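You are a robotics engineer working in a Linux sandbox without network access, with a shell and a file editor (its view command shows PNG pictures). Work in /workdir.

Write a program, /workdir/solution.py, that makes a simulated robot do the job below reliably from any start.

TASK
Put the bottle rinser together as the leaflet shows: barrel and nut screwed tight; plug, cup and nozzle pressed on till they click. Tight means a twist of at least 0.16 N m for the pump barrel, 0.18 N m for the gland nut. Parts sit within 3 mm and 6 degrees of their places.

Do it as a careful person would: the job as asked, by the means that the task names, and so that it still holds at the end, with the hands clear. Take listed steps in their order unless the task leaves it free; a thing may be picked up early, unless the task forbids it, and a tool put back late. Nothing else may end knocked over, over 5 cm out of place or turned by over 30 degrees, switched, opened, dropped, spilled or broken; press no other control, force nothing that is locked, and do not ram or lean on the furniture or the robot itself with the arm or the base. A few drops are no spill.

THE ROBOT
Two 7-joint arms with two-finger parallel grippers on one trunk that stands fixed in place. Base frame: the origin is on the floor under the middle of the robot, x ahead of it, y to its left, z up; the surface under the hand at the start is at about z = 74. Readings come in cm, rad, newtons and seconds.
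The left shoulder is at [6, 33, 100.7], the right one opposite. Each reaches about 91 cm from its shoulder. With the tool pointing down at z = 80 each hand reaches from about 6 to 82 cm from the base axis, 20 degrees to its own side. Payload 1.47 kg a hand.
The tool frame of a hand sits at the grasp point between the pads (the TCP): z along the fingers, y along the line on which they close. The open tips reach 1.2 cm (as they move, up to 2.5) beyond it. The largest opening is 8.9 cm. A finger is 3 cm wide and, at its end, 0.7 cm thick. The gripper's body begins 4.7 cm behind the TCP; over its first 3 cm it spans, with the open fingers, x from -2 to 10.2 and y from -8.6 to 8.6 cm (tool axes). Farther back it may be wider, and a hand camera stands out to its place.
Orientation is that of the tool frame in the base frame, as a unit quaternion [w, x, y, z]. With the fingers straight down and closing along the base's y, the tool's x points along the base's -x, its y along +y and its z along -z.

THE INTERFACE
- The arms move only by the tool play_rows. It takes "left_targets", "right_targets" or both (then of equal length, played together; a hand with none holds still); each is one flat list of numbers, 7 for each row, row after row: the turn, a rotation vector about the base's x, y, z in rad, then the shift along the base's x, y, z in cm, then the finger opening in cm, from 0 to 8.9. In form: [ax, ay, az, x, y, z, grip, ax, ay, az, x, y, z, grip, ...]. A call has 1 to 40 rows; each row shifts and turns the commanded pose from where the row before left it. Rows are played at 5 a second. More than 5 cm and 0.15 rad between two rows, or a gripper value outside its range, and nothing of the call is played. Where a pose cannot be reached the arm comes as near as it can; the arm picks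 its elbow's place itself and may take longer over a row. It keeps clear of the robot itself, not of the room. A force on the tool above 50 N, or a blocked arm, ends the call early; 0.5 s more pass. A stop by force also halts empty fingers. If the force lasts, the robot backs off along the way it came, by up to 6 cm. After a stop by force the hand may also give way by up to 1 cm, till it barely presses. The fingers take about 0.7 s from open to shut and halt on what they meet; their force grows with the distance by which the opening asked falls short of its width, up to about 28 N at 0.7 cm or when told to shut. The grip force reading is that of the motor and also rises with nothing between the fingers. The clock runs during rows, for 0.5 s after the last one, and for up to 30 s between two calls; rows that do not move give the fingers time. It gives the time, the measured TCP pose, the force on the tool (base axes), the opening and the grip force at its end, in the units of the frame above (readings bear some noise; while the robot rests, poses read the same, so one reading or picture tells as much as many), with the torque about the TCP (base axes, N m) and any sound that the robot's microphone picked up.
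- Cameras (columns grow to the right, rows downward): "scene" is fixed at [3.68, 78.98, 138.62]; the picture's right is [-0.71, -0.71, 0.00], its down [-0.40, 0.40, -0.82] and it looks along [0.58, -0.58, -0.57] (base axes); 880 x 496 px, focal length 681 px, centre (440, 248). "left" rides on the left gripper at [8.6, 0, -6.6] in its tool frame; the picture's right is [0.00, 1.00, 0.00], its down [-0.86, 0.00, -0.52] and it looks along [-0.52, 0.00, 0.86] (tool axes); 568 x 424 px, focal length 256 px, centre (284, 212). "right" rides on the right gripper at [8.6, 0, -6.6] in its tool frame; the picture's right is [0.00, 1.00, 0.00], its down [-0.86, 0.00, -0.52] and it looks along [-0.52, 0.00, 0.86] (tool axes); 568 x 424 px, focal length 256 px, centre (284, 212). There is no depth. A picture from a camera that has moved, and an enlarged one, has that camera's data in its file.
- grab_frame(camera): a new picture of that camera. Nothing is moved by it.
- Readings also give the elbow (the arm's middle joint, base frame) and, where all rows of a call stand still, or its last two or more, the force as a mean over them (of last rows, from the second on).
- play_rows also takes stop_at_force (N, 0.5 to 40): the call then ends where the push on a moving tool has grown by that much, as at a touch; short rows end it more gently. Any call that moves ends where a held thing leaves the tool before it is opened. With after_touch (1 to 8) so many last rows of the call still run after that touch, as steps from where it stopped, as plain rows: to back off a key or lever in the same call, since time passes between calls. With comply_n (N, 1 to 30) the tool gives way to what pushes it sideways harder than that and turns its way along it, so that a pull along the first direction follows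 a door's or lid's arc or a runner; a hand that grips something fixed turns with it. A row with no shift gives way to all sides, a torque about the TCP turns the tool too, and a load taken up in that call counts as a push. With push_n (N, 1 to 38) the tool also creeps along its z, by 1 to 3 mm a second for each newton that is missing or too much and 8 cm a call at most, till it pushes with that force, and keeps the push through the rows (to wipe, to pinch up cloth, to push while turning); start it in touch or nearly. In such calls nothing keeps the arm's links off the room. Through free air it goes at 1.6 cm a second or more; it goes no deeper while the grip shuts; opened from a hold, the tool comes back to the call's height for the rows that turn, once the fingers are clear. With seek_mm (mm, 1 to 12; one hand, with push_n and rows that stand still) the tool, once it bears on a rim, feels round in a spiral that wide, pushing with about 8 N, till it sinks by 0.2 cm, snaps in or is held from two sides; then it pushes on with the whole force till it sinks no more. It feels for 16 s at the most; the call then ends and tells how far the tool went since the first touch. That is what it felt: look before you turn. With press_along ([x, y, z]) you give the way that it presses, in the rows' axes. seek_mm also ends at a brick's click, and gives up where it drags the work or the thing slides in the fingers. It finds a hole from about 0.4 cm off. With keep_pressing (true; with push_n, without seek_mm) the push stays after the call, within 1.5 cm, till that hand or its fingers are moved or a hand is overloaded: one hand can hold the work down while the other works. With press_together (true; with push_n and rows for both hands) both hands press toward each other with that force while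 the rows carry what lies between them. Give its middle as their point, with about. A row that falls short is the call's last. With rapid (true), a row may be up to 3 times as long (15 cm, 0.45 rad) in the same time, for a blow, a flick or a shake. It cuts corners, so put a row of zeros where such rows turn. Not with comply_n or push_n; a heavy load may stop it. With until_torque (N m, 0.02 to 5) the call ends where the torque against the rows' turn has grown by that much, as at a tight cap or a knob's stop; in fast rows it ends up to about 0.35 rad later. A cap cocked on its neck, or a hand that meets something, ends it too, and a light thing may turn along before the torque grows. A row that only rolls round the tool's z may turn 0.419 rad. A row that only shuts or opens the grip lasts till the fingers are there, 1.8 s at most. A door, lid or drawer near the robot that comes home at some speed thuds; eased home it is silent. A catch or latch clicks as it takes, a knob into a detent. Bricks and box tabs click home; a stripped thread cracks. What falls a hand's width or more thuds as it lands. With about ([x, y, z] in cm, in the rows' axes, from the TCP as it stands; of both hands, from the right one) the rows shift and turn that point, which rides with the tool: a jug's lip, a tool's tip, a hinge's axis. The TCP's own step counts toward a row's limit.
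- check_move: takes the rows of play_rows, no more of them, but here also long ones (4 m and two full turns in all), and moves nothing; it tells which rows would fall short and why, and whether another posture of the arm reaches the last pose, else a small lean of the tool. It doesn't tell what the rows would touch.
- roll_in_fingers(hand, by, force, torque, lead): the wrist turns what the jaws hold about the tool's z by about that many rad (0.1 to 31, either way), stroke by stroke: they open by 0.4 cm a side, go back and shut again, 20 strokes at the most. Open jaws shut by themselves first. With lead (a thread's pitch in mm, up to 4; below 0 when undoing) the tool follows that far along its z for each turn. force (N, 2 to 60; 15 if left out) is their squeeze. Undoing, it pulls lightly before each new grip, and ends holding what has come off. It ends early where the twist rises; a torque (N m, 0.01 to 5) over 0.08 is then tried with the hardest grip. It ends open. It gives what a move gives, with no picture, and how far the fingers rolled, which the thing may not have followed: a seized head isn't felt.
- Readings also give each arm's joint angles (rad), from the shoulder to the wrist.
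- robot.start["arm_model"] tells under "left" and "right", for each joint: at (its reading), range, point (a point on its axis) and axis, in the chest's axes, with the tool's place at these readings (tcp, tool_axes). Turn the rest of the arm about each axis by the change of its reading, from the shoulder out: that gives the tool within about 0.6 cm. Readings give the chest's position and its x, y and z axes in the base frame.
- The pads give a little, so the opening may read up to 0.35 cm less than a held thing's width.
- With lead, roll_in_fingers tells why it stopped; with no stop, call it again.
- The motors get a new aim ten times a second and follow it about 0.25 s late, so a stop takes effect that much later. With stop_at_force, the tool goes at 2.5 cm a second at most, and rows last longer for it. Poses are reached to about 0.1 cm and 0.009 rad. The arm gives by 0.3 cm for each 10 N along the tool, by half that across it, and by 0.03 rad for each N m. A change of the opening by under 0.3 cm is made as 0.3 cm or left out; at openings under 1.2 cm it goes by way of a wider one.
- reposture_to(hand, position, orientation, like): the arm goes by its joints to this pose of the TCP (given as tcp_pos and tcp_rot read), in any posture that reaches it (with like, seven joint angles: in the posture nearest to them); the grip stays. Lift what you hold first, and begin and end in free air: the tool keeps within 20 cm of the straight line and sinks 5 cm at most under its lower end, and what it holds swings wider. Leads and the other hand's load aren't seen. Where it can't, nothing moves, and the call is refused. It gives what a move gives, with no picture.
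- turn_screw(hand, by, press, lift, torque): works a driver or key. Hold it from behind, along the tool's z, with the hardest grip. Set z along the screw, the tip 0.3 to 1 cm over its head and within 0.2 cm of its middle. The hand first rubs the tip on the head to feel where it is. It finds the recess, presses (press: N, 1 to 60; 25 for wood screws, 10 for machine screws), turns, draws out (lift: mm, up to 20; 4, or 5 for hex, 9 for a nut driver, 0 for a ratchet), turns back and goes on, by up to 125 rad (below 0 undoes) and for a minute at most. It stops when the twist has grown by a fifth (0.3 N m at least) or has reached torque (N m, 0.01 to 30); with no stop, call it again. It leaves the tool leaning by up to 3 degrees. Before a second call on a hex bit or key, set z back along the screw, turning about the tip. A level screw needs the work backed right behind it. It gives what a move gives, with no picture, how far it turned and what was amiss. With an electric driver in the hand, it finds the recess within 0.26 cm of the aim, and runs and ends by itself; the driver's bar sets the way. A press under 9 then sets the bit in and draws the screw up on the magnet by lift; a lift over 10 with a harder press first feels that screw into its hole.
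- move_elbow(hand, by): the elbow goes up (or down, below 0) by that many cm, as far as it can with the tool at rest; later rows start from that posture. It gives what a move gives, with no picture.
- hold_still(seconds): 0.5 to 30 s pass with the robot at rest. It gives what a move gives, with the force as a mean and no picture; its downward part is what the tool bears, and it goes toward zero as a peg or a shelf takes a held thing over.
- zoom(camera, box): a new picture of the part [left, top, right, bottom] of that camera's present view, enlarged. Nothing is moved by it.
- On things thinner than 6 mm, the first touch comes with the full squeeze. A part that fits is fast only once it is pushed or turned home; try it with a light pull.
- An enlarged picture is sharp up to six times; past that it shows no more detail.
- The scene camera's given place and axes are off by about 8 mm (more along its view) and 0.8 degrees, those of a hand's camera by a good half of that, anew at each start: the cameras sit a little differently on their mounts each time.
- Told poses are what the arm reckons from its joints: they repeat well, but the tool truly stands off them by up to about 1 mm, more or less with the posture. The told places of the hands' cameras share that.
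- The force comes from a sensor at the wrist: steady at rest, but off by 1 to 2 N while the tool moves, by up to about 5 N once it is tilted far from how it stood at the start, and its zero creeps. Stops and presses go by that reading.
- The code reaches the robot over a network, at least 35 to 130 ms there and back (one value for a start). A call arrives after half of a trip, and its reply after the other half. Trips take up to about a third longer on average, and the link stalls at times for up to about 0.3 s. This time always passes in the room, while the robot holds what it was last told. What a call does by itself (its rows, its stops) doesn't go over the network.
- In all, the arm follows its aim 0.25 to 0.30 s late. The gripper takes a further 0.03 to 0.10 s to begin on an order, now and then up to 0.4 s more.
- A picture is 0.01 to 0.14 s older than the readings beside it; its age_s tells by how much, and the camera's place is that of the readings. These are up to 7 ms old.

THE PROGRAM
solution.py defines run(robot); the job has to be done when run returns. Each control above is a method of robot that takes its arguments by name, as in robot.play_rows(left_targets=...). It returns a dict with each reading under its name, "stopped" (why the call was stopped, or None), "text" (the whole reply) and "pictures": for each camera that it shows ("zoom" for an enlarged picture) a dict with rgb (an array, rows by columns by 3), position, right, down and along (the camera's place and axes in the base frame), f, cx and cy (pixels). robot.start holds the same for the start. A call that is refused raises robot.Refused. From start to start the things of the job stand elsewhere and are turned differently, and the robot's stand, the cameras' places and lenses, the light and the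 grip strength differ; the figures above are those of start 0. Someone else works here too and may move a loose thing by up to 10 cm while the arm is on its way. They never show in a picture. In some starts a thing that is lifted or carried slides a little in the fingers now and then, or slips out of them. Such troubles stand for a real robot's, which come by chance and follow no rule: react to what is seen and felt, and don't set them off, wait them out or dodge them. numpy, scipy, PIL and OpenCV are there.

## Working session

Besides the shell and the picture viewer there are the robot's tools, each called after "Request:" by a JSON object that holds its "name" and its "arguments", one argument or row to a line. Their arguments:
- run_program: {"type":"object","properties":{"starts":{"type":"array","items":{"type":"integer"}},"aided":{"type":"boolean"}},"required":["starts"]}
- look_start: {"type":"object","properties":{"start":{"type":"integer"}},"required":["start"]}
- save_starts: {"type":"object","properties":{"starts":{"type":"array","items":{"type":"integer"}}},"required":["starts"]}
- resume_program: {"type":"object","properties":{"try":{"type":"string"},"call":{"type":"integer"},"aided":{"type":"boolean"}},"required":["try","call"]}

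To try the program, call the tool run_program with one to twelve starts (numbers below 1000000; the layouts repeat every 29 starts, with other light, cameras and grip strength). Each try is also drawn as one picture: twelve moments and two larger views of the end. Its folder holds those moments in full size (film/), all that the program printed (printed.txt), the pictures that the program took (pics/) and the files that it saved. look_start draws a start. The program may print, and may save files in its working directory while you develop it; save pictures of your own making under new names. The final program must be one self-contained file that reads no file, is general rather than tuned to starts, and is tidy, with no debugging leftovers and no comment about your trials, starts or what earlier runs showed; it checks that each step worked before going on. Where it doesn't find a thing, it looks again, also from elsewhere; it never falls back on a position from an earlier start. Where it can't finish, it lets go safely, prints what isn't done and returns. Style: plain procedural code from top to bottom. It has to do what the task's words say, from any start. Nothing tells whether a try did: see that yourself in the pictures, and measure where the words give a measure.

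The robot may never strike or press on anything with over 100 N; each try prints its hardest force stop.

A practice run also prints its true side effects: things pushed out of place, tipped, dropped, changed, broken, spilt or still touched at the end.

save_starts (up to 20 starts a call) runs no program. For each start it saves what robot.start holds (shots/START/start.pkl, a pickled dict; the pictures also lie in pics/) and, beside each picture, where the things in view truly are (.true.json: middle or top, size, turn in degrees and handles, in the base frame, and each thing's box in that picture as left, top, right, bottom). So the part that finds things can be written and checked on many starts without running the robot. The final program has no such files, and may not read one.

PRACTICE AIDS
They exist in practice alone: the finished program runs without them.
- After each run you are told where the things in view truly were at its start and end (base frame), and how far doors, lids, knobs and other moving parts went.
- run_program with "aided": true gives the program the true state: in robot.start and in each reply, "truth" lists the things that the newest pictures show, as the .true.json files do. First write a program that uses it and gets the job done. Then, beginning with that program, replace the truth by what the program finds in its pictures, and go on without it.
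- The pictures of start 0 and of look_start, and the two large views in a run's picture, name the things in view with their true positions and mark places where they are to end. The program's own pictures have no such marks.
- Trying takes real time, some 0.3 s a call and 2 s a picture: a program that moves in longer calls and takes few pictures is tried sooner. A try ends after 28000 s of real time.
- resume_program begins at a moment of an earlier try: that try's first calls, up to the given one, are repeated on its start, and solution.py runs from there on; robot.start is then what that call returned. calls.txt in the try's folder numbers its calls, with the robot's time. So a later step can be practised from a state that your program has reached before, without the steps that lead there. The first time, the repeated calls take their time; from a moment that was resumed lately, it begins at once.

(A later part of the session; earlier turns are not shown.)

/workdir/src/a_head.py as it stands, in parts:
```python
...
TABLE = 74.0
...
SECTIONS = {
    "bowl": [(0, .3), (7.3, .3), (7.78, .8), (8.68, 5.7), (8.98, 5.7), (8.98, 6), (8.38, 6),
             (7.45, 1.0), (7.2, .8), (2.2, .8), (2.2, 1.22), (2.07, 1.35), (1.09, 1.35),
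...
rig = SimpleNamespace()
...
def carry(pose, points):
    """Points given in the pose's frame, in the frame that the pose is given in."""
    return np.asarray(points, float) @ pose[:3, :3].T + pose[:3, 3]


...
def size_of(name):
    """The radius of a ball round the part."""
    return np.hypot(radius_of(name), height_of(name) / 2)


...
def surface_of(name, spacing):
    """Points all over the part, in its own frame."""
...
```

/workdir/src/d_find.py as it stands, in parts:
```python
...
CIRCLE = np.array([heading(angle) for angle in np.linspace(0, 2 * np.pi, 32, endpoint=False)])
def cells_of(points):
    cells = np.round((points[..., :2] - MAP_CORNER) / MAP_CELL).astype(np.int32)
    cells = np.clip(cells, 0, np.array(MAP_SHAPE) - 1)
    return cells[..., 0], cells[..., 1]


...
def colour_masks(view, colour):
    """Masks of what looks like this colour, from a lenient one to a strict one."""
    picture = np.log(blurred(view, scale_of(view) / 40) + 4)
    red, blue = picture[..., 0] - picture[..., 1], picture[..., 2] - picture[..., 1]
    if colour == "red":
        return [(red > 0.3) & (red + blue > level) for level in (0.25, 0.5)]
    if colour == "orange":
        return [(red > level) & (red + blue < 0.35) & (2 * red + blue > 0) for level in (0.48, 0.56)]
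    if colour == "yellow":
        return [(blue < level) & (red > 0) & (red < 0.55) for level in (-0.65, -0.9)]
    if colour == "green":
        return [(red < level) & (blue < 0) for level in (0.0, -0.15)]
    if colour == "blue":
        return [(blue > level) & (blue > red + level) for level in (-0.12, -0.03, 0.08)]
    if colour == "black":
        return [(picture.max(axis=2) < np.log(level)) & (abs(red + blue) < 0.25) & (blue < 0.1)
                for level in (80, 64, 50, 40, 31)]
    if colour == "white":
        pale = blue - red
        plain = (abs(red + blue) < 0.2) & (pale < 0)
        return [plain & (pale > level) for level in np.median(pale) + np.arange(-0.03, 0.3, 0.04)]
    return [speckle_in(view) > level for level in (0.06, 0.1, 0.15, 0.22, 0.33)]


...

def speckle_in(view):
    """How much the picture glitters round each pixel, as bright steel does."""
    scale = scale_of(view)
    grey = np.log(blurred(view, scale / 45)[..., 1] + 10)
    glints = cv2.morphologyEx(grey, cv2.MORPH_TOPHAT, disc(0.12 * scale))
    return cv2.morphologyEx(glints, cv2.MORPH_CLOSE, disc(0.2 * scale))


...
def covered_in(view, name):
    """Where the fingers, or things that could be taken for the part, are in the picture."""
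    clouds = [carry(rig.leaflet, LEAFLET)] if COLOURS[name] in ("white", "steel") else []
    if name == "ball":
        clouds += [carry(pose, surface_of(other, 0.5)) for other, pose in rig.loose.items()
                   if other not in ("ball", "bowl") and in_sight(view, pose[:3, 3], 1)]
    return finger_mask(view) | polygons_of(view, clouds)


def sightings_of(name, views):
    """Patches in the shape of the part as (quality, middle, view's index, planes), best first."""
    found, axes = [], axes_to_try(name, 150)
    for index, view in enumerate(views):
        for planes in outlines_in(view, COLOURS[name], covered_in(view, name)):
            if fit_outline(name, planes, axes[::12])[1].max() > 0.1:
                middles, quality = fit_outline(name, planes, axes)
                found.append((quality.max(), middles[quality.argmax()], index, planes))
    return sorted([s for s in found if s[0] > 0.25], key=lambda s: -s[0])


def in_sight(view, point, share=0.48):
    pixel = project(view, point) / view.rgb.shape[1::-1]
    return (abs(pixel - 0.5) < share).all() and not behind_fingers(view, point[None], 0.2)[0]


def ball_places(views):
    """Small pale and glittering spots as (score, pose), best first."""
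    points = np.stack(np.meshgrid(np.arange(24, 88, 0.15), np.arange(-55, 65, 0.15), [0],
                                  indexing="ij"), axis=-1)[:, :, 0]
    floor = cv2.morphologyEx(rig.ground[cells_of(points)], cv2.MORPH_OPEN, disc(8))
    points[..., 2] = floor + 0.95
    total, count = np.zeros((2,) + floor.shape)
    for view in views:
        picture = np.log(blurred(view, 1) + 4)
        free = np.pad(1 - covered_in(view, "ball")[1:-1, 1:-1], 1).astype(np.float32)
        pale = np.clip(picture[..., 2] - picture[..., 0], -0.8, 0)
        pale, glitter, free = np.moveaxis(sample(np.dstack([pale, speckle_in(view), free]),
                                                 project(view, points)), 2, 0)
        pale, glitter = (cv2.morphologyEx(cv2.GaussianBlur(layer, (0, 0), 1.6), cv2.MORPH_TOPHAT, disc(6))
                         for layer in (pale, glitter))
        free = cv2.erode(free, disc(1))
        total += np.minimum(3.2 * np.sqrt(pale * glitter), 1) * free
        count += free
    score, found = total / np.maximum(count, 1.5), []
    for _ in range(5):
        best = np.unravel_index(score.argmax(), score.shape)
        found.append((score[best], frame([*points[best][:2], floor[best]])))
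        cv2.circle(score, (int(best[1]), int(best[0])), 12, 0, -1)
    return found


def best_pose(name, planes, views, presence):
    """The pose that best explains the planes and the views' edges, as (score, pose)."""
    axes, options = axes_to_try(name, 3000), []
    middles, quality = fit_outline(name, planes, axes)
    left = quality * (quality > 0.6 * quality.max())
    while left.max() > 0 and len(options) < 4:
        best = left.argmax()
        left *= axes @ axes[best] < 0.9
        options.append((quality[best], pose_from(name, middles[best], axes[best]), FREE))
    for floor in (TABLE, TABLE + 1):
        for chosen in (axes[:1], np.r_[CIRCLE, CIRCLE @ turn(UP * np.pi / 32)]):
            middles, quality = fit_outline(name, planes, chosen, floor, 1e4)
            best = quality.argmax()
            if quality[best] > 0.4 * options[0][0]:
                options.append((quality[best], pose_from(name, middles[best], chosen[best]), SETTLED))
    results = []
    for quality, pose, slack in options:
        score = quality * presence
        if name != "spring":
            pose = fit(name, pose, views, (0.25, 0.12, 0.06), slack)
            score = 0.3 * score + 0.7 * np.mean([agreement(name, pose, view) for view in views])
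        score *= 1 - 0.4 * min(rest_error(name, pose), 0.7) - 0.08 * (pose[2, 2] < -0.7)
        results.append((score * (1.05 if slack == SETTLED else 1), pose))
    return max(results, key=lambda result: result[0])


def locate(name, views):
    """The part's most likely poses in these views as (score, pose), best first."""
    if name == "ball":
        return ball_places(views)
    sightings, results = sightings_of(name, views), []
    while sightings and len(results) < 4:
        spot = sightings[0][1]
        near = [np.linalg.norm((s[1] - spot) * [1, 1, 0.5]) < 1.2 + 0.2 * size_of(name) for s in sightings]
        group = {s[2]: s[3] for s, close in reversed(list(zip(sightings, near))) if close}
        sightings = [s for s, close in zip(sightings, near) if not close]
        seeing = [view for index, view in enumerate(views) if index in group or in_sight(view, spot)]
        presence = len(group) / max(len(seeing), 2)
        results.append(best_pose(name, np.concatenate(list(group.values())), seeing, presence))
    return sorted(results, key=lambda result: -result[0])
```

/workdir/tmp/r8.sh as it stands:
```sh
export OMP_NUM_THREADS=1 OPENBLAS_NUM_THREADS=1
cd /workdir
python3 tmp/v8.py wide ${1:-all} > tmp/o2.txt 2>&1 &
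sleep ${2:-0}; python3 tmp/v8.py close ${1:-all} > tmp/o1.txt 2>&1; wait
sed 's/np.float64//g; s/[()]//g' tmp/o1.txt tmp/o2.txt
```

View /workdir/tmp/a.png

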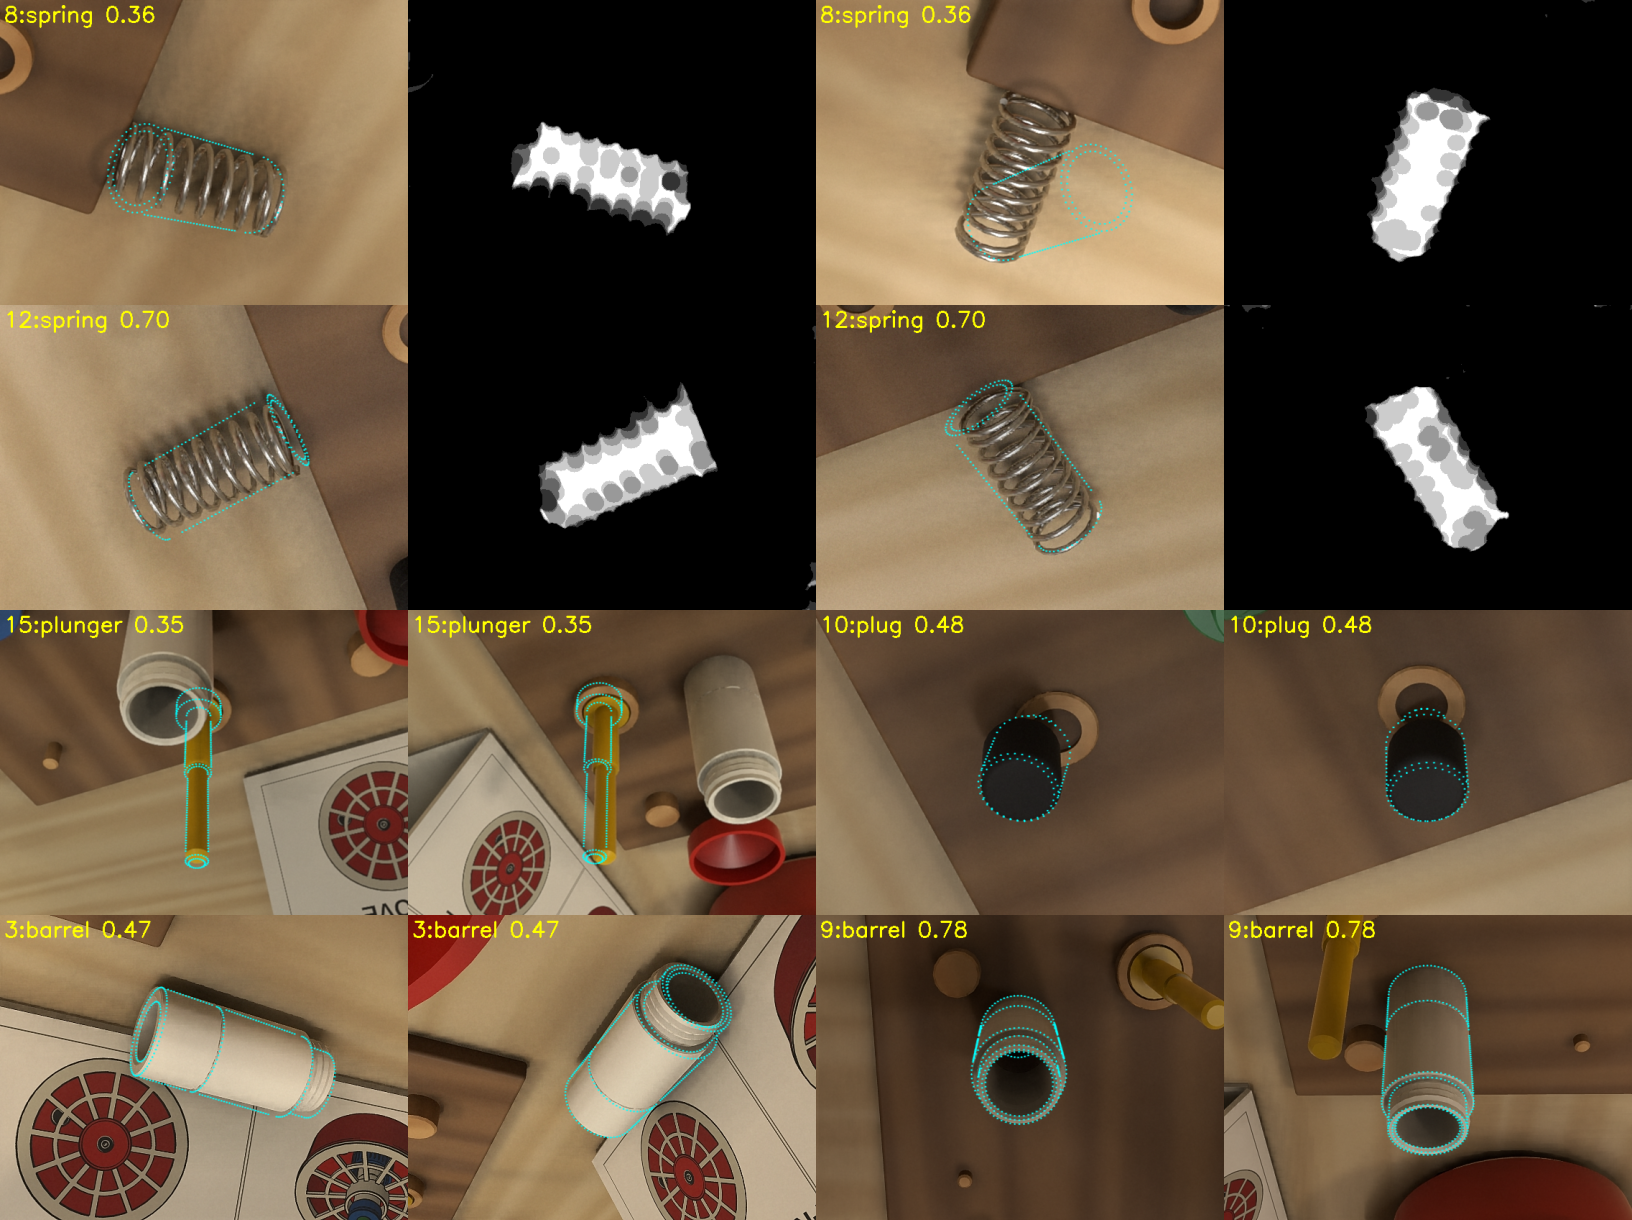

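```bash
cd /workdir && python3 - <<'EOF'
s=open('/workdir/src/a_head.py').read()
s=s.replace('"bowl": [(0, .3), (7.3, .3),','"bowl": [(0, 0), (.5, 0), (.5, .3), (7.3, .3),')
open('/workdir/src/a_head.py','w').write(s)
s=open('/workdir/src/d_find.py').read()
s=s.replace('''    return sorted([s for s in found if s[0] > 0.25], key=lambda s: -s[0])''','''    found = [s for s in found if s[0] > 0.25 and on_table(s[1])]
    return sorted(found, key=lambda s: -s[0])''')
s=s.replace('''def sightings_of(''','''def on_table(point):
    return 20 < point[0] < 95 and abs(point[1]) < 75 and rig.ground[cells_of(point)] < TABLE + 4


def sightings_of(''')
s=s.replace("near = [np.linalg.norm((s[1] - spot) * [1, 1, 0.5]) < 1.2 + 0.2 * size_of(name) for s in sightings]",
"near = [(s[3][:, :3] @ spot - s[3][:, 3]).max() < 0.4 or s is sightings[0] for s in sightings]")
s=s.replace('''    for floor in (TABLE, TABLE + 1):
''','''    for floor in np.unique(rig.ground[cells_of(middles[quality.argmax()] + CIRCLE)].clip(0, TABLE + 2.5)):
''')
s=s.replace('''        total += np.minimum(3.2 * np.sqrt(pale * glitter), 1) * free''','''        total += np.tanh(3.2 * np.sqrt(pale * glitter)) * free''')
s=s.replace('''        clouds += [carry(pose, surface_of(other, 0.5)) for other, pose in rig.loose.items()
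                   if other not in ("ball", "bowl") and in_sight(view, pose[:3, 3], 1)]
''','''        clouds += [(carry(pose, surface_of(other, 0.5)) + 0.25 * CIRCLE[::8, None]).reshape(-1, 3)
                   for other, pose in rig.loose.items()
                   if other not in ("ball", "bowl") and in_sight(view, pose[:3, 3], 1)]
''')
s=s.replace('''    return [speckle_in(view) > level for level in (0.06, 0.1, 0.15, 0.22, 0.33)]
''','''    speckles = speckle_in(view), speckle_in(view, cv2.MORPH_BLACKHAT)
    return [speckle > level for speckle in speckles for level in (0.07, 0.12, 0.2, 0.33)]
''').replace("def speckle_in(view):","def speckle_in(view, kind=cv2.MORPH_TOPHAT):").replace("glints = cv2.morphologyEx(grey, cv2.MORPH_TOPHAT,","glints = cv2.morphologyEx(grey, kind,")
open('/workdir/src/d_find.py','w').write(s)
EOF
sh tmp/r8.sh spring,ball,plug,bowl,plunger 0 | cut -c1-140; for f in 9 11 12 13 14 15 16 17 18; do echo "#e$f"; cat dev/e$f.py | cut -c1-260; done
```

```text
2 ball err [-0.25  0.1   0.  ] tilt 0 0.0 [0.8, 0.3, 0.1, 2.7, 0.05, 6.3, 0.02, 5.0, 0.02, 5.1]
3 ball err [-0.15  0.2   0.  ] tilt 0 0.0 [0.79, 0.2, 0.03, 2.3, 0.02, 3.6, 0.02, 2.8, 0.02, 3.3]
3 plunger err [0.09 0.12 0.33] tilt 1 0 [0.67, 0.4, 0.14, 11.8, 0.12, 4.4]
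13 ball err [-0.2  0.1  0. ] tilt 0 0.0 [0.82, 0.2, 0.03, 5.2, 0.03, 2.6, 0.03, 3.6, 0.03, 3.3]
spring    score min 0.70 med 0.90 second max 0.39 margin 0.31 err med 0.08 tilt med 0.0 max 0.3 t 0.1
ball      score min 0.49 med 0.76 second max 0.11 margin 0.44 err med 0.18 tilt med 0.0 max 0.0 t 0.1
plug      score min 0.44 med 0.63 second max 0.63 margin 0.03 err med 0.07 tilt med 0.0 max 1.6 t 0.5
bowl      score min 0.72 med 0.80 second max 0.20 margin 0.53 err med 0.05 tilt med 0.0 max 0.0 t 0.2
plunger   score min 0.59 med 0.69 second max 0.37 margin 0.27 err med 0.08 tilt med 0.0 max 0.7 t 0.3
2 plunger err [-0.4   0.08  0.89] tilt 0 0 [0.59, 1.0, 0.23, 4.6]
5 ball err [ -6.35 -41.5   -1.  ] tilt 0 0.0 [0.44, 42.0, 0.33, 0.1, 0.27, 42.1, 0.27, 42.1, 0.26, 35.5]
10 ball err [ -4.7 -18.9   0. ] tilt 0 0.0 [0.35, 19.5, 0.34, 0.2, 0.32, 47.8, 0.21, 20.6, 0.17, 55.1]
spring    score min 0.72 med 0.81 second max 0.50 margin 0.26 err med 0.09 tilt med 0.0 max 2.1 t 0.3
ball      score min 0.35 med 0.59 second max 0.60 margin 0.01 err med 0.18 tilt med 0.0 max 0.0 t 0.2
plug      score min 0.70 med 0.81 second max 0.71 margin 0.13 err med 0.06 tilt med 0.0 max 0.0 t 1.8
bowl      score min 0.71 med 0.78 second max 0.61 margin 0.17 err med 0.04 tilt med 0.0 max 0.0 t 0.7
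plunger   score min 0.59 med 0.76 second max 0.55 margin 0.13 err med 0.15 tilt med 0.0 max 6.5 t 0.3
#e9
def run(robot):
    begin(robot); load('b'); rig.mount['left']=rig.told_mount['left']; rig.mount['right']=rig.told_mount['right']
    calibrate('right',rig.bowl); park('right'); rig.bowl=calibrate('left',rig.bowl)
    h='left'
    held=pick(h,'seal',0.03,3.6,1.0,squeeze=0.8)
    held=hover(h,'seal',held,Z,4.0,0.5); rig.held=held; save('s')
    align(h,tool_for(held,rig.bowl[:3,3]+3.35*UP,0.5),held[:3,3])
    rel(h,5.5); see_bowl(h); p=seal_pose(h)
    if p[2,2]<0.95: p=sweep(h,p)
    if p[2,2]<0.95: return
    save('c')
    held=pick(h,'barrel',3.2,3.42,0.6)
    held=hover(h,'barrel',held,Z,4.0,-0.4,high=94); lower(h,'barrel',held,Z,1.8,-0.4)
    rig.held=held; save('d')
    for k in range(3):
        r=call('roll_in_fingers',hand=h,by=6.28,lead=3,torque=0.22); reset_aim(h); log((tool_pose(h)@held)[:3,3]-rig.bowl[:3,3])
        see_bowl(h); check(h,'barrel',Z,(tool_pose(h)@held)[2,3]-rig.bowl[2,3])
#e11
def run(robot):
    begin(robot); load('b'); h='left'; rng=np.random.default_rng(0)
    cross_over(h,pointing_down([37,3,95],0.5))
    for gain in (0.4,0.8):
        n=[align(h,pointing_down(np.array([37,3,90])+rng.normal(size=3),0.5+rng.normal()*0.1),[0,0,3],0.03,gain) for k in range(14)]
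        log('gain',gain,np.mean(n))
#e12
def run(robot):
    begin(robot); load('d'); h='left'; reset_aim(h); rig.grip[h]=5
    see_bowl(h)
    g=pointing_down(rig.bowl[:3,3]+7.6*UP,3.0); cross_over(h,g); rest(h); see_bowl(h); g=pointing_down(rig.bowl[:3,3]+7.6*UP,3.0); align(h,g,[0,0,2]); set_grip(h,0)
    play(h,still_rows(h,5),push_n=10)
    for k in range(30):
        r=call('play_rows',left_targets=[0,0,-0.1,0,0,0,0]); r=call('hold_still',seconds=0.5); log(k,r['left_mean force'],r['left_torque'],r['left_tcp_pos'],r['text'][-60:] if 'heard' in r['text'] else '')
#e13
def run(robot):
    begin(robot); load('d'); h='left'; reset_aim(h); rig.grip[h]=0; rig.fitted=[('strainer',0.8),('barrel',1.87)]
    rig.bowl=frame([36.5,2.8,74.02]); rel(h,5.5,7); see_bowl(h); check(h,'barrel',Z,1.87,stack()[:1])
    held=pick(h,'ball',0.25,1.4,0.3)
    held=hover(h,'ball',held,Z,10.2,0.5); lower(h,'ball',held,Z,9.2,0.5); rel(h,2.6,3); snap(h,9,2,'ball in')
    held=pick(h,'spring',3.0,2.15,0.3,squeeze=0.35)
    held=hover(h,'spring',held,Z,10.0,0.5); align(h,tool_for(held,rig.bowl[:3,3]+9.6*UP,0.5),held[:3,3]); lower(h,'spring',held,Z,6.5,0.5); rel(h,3.3,3); snap(h,9,2,'spring in')
    park(h); save('e')
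    h='right'; yaw=radial(h,TRUE['plunger'])-np.pi
    held=pick(h,'plunger',6.2,0.89,yaw,pitch=0.25)
    held=hover(h,'plunger',held,Z,10.0,-2.0,high=98); align(h,tool_for(held,rig.bowl[:3,3]+9.6*UP,-2.0),held[:3,3]); lower(h,'plunger',held,Z,6.5,-2.0)
    rel(h,2.5,5); see_bowl(h); check(h,'plunger',Z,7.7,stack()); save('f')
#e14
def run(robot):
    begin(robot); load('f'); h='right'; rig.fitted+=[('plunger',7.66)]
    held=pick(h,'bush',1.3,1.81,-0.6)
    held=hover(h,'bush',held,Z,17.8,-0.6,high=98); q=check(h,'plunger',Z,7.66,stack()[:2]+[('bush',tool_pose(h)@held)])
    align(h,tool_for(held,rig.bowl[:3,3]+17.4*UP,-0.6),held[:3,3]); lower(h,'bush',held,Z,8.6,-0.6,step=0.4)
    snap(h,10,3,'bush'); rel(h,3.5,10); see_bowl(h); check(h,'bush',Z,8.77,stack()); rig.fitted+=[('bush',8.77)]; save('g')
    set_grip(h,4.3)
    g=pointing_down(rig.bowl[:3,3]+13.5*UP,-0.6); move(h,g,1); f0=rest(h)
    for k in range(10):
        move(h,shifted(g,-0.3*(k+1)*UP)); f=rest(h)-f0; log(tool_pose(h)[2,3]-rig.bowl[2,3],f)
        if f[2]>15: break
    snap(h,12,6); up(h,98)
#e15
def run(robot):
    begin(robot); load('g'); h='right'
    held=pick(h,'nut',0.8,4.2,-0.6)
    held=hover(h,'nut',held,Z,17.8,-0.6,high=98)
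    align(h,tool_for(held,rig.bowl[:3,3]+11.3*UP,-0.6),held[:3,3]); lower(h,'nut',held,Z,9.45,-0.6,step=0.4)
    snap(h,10,3,'nut'); rel(h,5.5,10); see_bowl(h); q=check(h,'nut',Z,8.95,stack()); save('h')
    y0=radial(h,rig.bowl[:3,3])-np.pi+1.6; z=q[2,3]-rig.bowl[2,3]
    for k in range(7):
        g=lean_grip(z+0.75,y0,0.32,-0.9,1.9)
        if k==0: cross_over(h,shifted(g,11*UP))
        else: play(h,orbit(h,3.2))
        move(h,g,1.5,stop_at_force=5); rest(h); see_bowl(h); q=check(h,'nut',Z,z,stack()); z=q[2,3]-rig.bowl[2,3]
        align(h,lean_grip(z+0.75,y0,0.32,-0.9,1.9),[-0.9,0,1.9],0.05); set_grip(h,0)
        r=play(h,orbit(h,-3.2,lead=0.3),until_torque=0.08); z-=0.15
        if r['stopped']: break
        set_grip(h,5.2)
    rest(h); rig.z=z; save('i'); snap(h,10,3,'nut')
#e16
def run(robot):
    begin(robot); load('i'); h='right'; set_grip(h,5.2); see_bowl(h); q=check(h,'nut',Z,8.5,stack())
    y0=radial(h,rig.bowl[:3,3])-np.pi+0.6
    align(h,lean_grip(8.5+0.75,y0,0.32,-0.9,1.9),[-0.9,0,1.9],0.05); t0=twist(h); log('zero',t0); set_grip(h,0); log(twist(h)-t0)
    play(h,still_rows(h,5),push_n=12,press_along=press_dir(h)); log(twist(h)-t0)
    for k in range(12):
        play(h,orbit(h,-0.1,0.05)); t=twist(h)-t0; log(t)
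        if t[3]>0.33: break
    set_grip(h,5.2); log(twist(h)-t0); see_bowl(h); check(h,'nut',Z,8.5,stack()); up(h,98); rig.fitted+=[('nut',8.5)]; park(h); save('j')
    h='left'; pose=frame(TRUE['grid']); yaw=1.2
    cross_over(h,aim_at(pose[:3,3],26,yaw,0)); rest(h); v=zoom_on(h,pose[:3,3],10); pose=fit('grid',pose,[v],[.4,.2,.1,.05],FLAT); shot(v,[('grid',pose)]); log(P(pose))
    g=pointing_down(pose[:3,3]+1.75*UP,yaw,-0.65)@frame([-0.9,0,-1.85]); rig.grip[h]=6.7
    cross_over(h,shifted(g,8*UP)); move(h,g,1,stop_at_force=5); rest(h); held=inverse(tool_pose(h))@pose; set_grip(h,0); held[1,3]=0; up(h,82); log(rest(h)); held=inhand(h,'grid',held,True)
    yaw=1.6; held=hover(h,'grid',held,Z,17.8,yaw,high=98)
    align(h,tool_for(held,rig.bowl[:3,3]+11*UP,yaw),held[:3,3]); lower(h,'grid',held,Z,5.2,yaw,step=0.4)
    snap(h,8,6,'grid'); rel(h,6.7,13); check(h,'grid',Z,5.4,stack()); park(h); save('k')
#e17
def run(robot):
    begin(robot); load('j')
    h='left'; pose=frame(TRUE['grid']); yaw=1.2
    cross_over(h,aim_at(pose[:3,3],26,yaw,0)); rest(h); v=zoom_on(h,pose[:3,3],10); pose=fit('grid',pose,[v],[.4,.2,.1,.05],FLAT); log(P(pose))
    g=pointing_down(pose[:3,3]+1.75*UP,yaw,-0.65)@frame([-0.9,0,-1.85]); rig.grip[h]=6.7
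    cross_over(h,shifted(g,8*UP)); move(h,g,1,stop_at_force=5); rest(h); held=inverse(tool_pose(h))@pose; set_grip(h,0); held[1,3]=0
    log(opening_of(h),np.degrees(held[:2,2])); held=inhand(h,'grid',held,True); shot(zoom_on(h,pose[:3,3]+1.5*UP,4),[])
    up(h,81); log(rest(h)); held=inhand(h,'grid',held,True); g=rig.aim[h]
    for k in range(5):
        play(h,rows_through(h,[shifted(g,[-8,-8,2]),g],3.5)); rest(h); log(opening_of(h)); held=inhand(h,'grid',held)
        if opening_of(h)<3: return
    yaw=1.6; held=hover(h,'grid',held,Z,17.8,yaw,high=98)
    if opening_of(h)<3: return
    align(h,tool_for(held,rig.bowl[:3,3]+11*UP,yaw),held[:3,3]); lower(h,'grid',held,Z,5.2,yaw,step=0.4)
    snap(h,8,6,'grid'); rel(h,6.7,13); cross_over(h,aim_at(rig.bowl[:3,3]+6*UP,30,yaw,0)); rest(h); see_bowl(h); check(h,'grid',Z,5.4,stack()); park(h); save('k')
#e18
def run(robot):
    begin(robot); load('j'); h='left'; rig.grip[h]=0
    if opening_of(h)<3: return
    held=inverse(pointing_down([0,0,0],0,-0.65)); held[:3,3]=[1.957,0.011,3.27]
    yaw=1.6; held=hover(h,'grid',held,Z,17.8,yaw,high=98)
    if opening_of(h)<3: return
    align(h,tool_for(held,rig.bowl[:3,3]+11*UP,yaw),held[:3,3]); lower(h,'grid',held,Z,5.2,yaw,step=0.4)
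    snap(h,8,6,'grid'); rel(h,6.7,13); cross_over(h,aim_at(rig.bowl[:3,3]+6*UP,30,yaw,0)); rest(h); see_bowl(h); check(h,'grid',Z,5.4,stack()); park(h); rig.fitted+=[('grid',5.4)]; save('k')
    h='right'; yaw=radial(h,TRUE['cup'])-np.pi
    held=pick(h,'cup',2.6,5.4,yaw,pitch=0.2); yaw=-2.0
    held=hover(h,'cup',held,Z,17.8,yaw,high=98)
    if opening_of(h)<3: return
    check(h,'plunger',Z,7.66,stack()[:2]+stack()[3:]+[('cup',tool_pose(h)@held)])
    align(h,tool_for(held,rig.bowl[:3,3]+17.4*UP,yaw),held[:3,3]); lower(h,'cup',held,Z,12,yaw,step=0.4)
    for f in (8,14,20,26):
        r=play(h,still_rows(h,5),push_n=f,press_along=press_dir(h)); log((tool_pose(h)@held)[:3,3]-rig.bowl[:3,3],opening_of(h))
        if 'snap' in r['text']: break
    inhand(h,'cup',held,True); rel(h,6.6,5); see_bowl(h); check(h,'cup',Z,12.36); rig.fitted+=[('cup',12.36)]; save('l')
    held=pick(h,'nozzle',0.5,1.7,-0.6); yaw=-1.0
    held=hover(h,'nozzle',held,Z,17.8,yaw,high=98)
    if opening_of(h)<1: return
    align(h,tool_for(held,rig.bowl[:3,3]+17.4*UP,yaw),held[:3,3]); lower(h,'nozzle',held,Z,15,yaw,step=0.25)
    for f in (8,14,20,26):
        r=play(h,still_rows(h,5),push_n=f,press_along=press_dir(h)); log((tool_pose(h)@held)[:3,3]-rig.bowl[:3,3],opening_of(h))
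        if 'snap' in r['text']: break
    inhand(h,'nozzle',held,True); rel(h,3,5); see_bowl(h); check(h,'nozzle',Z,16.1); save('m'); park(h)
```

```bash
cd /workdir && for f in 7 8; do echo "#e$f"; cat dev/e$f.py | cut -c1-300 | tail -22; done; grep -h "roll_in\|heard\|stopped" runs/0[12]*/log.txt | sed 's/  */ /g; s/p\[.*gap/gap/' | cut -c1-330 | awk '!s[substr($0,14,40)]++' | head -16; grep -h "'roll_in\| roll_in" runs/0[12]*/log.txt | sed 's/  */ /g' | cut -c1-600 | head -4
```

```text
#e7
def run(robot):
    begin(robot); rig.mount,rig.bowl,_=_pk.load(open('/workdir/tmp/cal0.pkl','rb'))
    h='left'
    held=pick(h,'strainer',0.8,5.39,1.0)
    held=hover(h,'strainer',held,Z,4.0,0.5); lower(h,'strainer',held,Z,0.6,0.5); rel(h,6.4); see_bowl(h); st=check(h,'strainer',Z,0.8)
    a=np.radians(-24); off=turn([0,0,a])@[4.87,-2.28,0]
    d=check(h,'drain',off,0.8,[('strainer',st)]); rig.off=(d[:3,3]-rig.bowl[:3,3])*[1,1,0]; log('drain',rig.off,np.linalg.norm(rig.off))
    park(h); save('a')
    h='right'; az=np.arctan2(rig.off[1],rig.off[0])
    held=pick(h,'plug',1.0,1.8,-0.6)
    held=hover(h,'plug',held,rig.off,2.6,az)
    d=check(h,'drain',rig.off,0.8,[('plug',tool_pose(h)@held)]); off=(d[:3,3]-rig.bowl[:3,3])*[1,1,0]
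    lower(h,'plug',held,off,0.7,az)
    r=play(h,still_rows(h,10),push_n=15); log('pushed',(tool_pose(h)@held)[:3,3]-rig.bowl[:3,3]-off,rest(h))
    r=play(h,still_rows(h,10),push_n=25); log('pushed',(tool_pose(h)@held)[:3,3]-rig.bowl[:3,3]-off,rest(h))
    inhand(h,'plug',held)
    rel(h,2.6); see_bowl(h); check(h,'plug',off,0.9); park(h); save('b')
    h='left'
    held=pick(h,'seal',0.2,3.6,1.0,squeeze=0.4)
    held=hover(h,'seal',held,Z,4.0,0.5); lower(h,'seal',held,Z,3.0,0.5); rel(h,4.6); see_bowl(h); check(h,'seal',Z,1.35,[('strainer',frame(rig.bowl[:3,3]+0.8*UP)),('bowl',rig.bowl)])
    save('c')
#e8
def run(robot):
    begin(robot); load('b')
    h='left'; name='seal'; pose=frame([49.6,39.25,75.0])
    for hold,o in ((0.05,3.35),(0.05,3.0),(0.05,2.6),(0.15,3.0),(0.15,2.6),(0.0,3.2)):
        g=pointing_down(pose[:3,3]+hold*UP,1.0)@frame([0,0,-tip_reach(3.2)])
        rig.grip[h]=4.4
        cross_over(h,shifted(g,2*UP)); move(h,g,1); rest(h)
        set_grip(h,o); f=rest(h); log(hold,o,opening_of(h),rig.reading[h+'_finger_force'],f,tool_pose(h)[2,3]-tip_reach(o))
        move(h,shifted(g,1.5*UP),0.3); rest(h,2)
        shot(zoom_on(h,pose[:3,3]+UP,2.5),[],f'{hold} {o}')
        move(h,g,0.3);set_grip(h,4.4)
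[212s #21] play_rows {'stop_at_force': 3} left gap 5.24 27.8 stopped in row 14 (left hand): the force on the tool changed by as much as was asked; the commanded pose now lies on the row's line, as far along as the tool got
[213s #22] lowered strainer to [0.053 0.023 0.8 ] F [-0.4 0.36 0.23] stopped in row 14 (left hand): the force on the tool changed by as much as was asked; the commanded pose now lies on the row's line, as far along as the tool got
[247s #52] play_rows {'stop_at_force': 3} right gap 1.8 27.9 stopped in row 6 (right hand): the force on the tool changed by as much as was asked; the commanded pose now lies on the row's line, as far along as the tool got
[248s #53] lowered plug to [0.041 0.009 1.521] F [ 0.25 -0.09 0.38] stopped in row 6 (right hand): the force on the tool changed by as much as was asked; the commanded pose now lies on the row's line, as far along as the tool got
[250s #54] play_rows {'push_n': 15} right gap 1.8 28.3 heard: snap
[292s #86] play_rows {'stop_at_force': 3} left gap 3.16 0.1 stopped in row 5 (left hand): the force on the tool changed by as much as was asked; the commanded pose now lies on the row's line, as far along as the tool got
[293s #87] lowered seal to [ 0.017 -0.075 3.097] F [ 0.16 -0.06 0.7 ] stopped in row 5 (left hand): the force on the tool changed by as much as was asked; the commanded pose now lies on the row's line, as far along as the tool got
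[291s #21] play_rows {'stop_at_force': 2.5} left gap 2.72 1.9 stopped in row 7 (left hand): the force on the tool changed by as much as was asked; the commanded pose now lies on the row's line, as far along as the tool got
[292s #22] lowered seal to [ 0.048 -0.08 3.186] F [-0.17 0.07 0.55] stopped in row 7 (left hand): the force on the tool changed by as much as was asked; the commanded pose now lies on the row's line, as far along as the tool got
[325s #52] lowered barrel to [0.015 0.015 3.875] F [0.39 0.25 0.03] stopped in row 3 (left hand): the force on the tool changed by as much as was asked; the commanded pose now lies on the row's line, as far along as the tool got
[341s #53] roll_in_fingers {'hand': 'left', 'by': 6.28, 'lead': 3, 'torque': 0.22} left gap 0.0 21.7 fingers rolled: 0.0 | strokes: 0 | stopped: the grip shut on nothing
[265s #1] ['stopped', 'text', '4.24 times; it has an f, cx and cy of its own', 'pictures']
[379s #85] lowered barrel to [0. 0.037 2.781] F [-0.15 -0.18 0.4 ] stopped in row 7 (left hand): the force on the tool changed by as much as was asked; the commanded pose now lies on the row's line, as far along as the tool got
[644s #100] play_rows {'stop_at_force': 3} right gap 0.88 27.7 stopped in row 4 (right hand): the force on the tool changed by as much as was asked; the commanded pose now lies on the row's line, as far along as the tool got
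[645s #101] lowered plunger to [0.03 0.019 9.07 ] F [-0.19 0.07 -0.18] stopped in row 4 (right hand): the force on the tool changed by as much as was asked; the commanded pose now lies on the row's line, as far along as the tool got
[683s #29] lowered bush to [ 0.015 -0.023 8.76 ] F [ 0.35 -0.04 -0.09] stopped in row 23 (right hand): the force on the tool changed by as much as was asked; the commanded pose now lies on the row's line, as far along as the tool got
[341s #53] roll_in_fingers {'hand': 'left', 'by': 6.28, 'lead': 3, 'torque': 0.22} left p[37.14 3.03 83.21] F[0.36, -0.32, 0.01] M[0.02, 0.08, 0.01] gap 0.0 21.7 fingers rolled: 0.0 | strokes: 0 | stopped: the grip shut on nothing
[344s #56] roll_in_fingers {'hand': 'left', 'by': 6.28, 'lead': 3, 'torque': 0.22} left p[37.14 3.03 83.21] F[0.35, -0.32, -0.01] M[0.05, 0.06, 0.0] gap 0.0 21.8 fingers rolled: 0.0 | strokes: 0 | stopped: the jaws are shut, and hold nothing
[346s #59] roll_in_fingers {'hand': 'left', 'by': 6.28, 'lead': 3, 'torque': 0.22} left p[37.14 3.03 83.21] F[0.39, -0.31, -0.04] M[0.04, 0.06, 0.01] gap 0.0 21.9 fingers rolled: 0.0 | strokes: 0 | stopped: the jaws are shut, and hold nothing
[417s #86] roll_in_fingers {'hand': 'left', 'by': 6.28, 'lead': 3, 'torque': 0.22} left p[36.94 3.03 82.23] F[0.81, -0.15, 0.5] M[0.04, 0.1, 0.0] gap 5.08 0.1 fingers rolled: 6.283 | strokes: 4
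```

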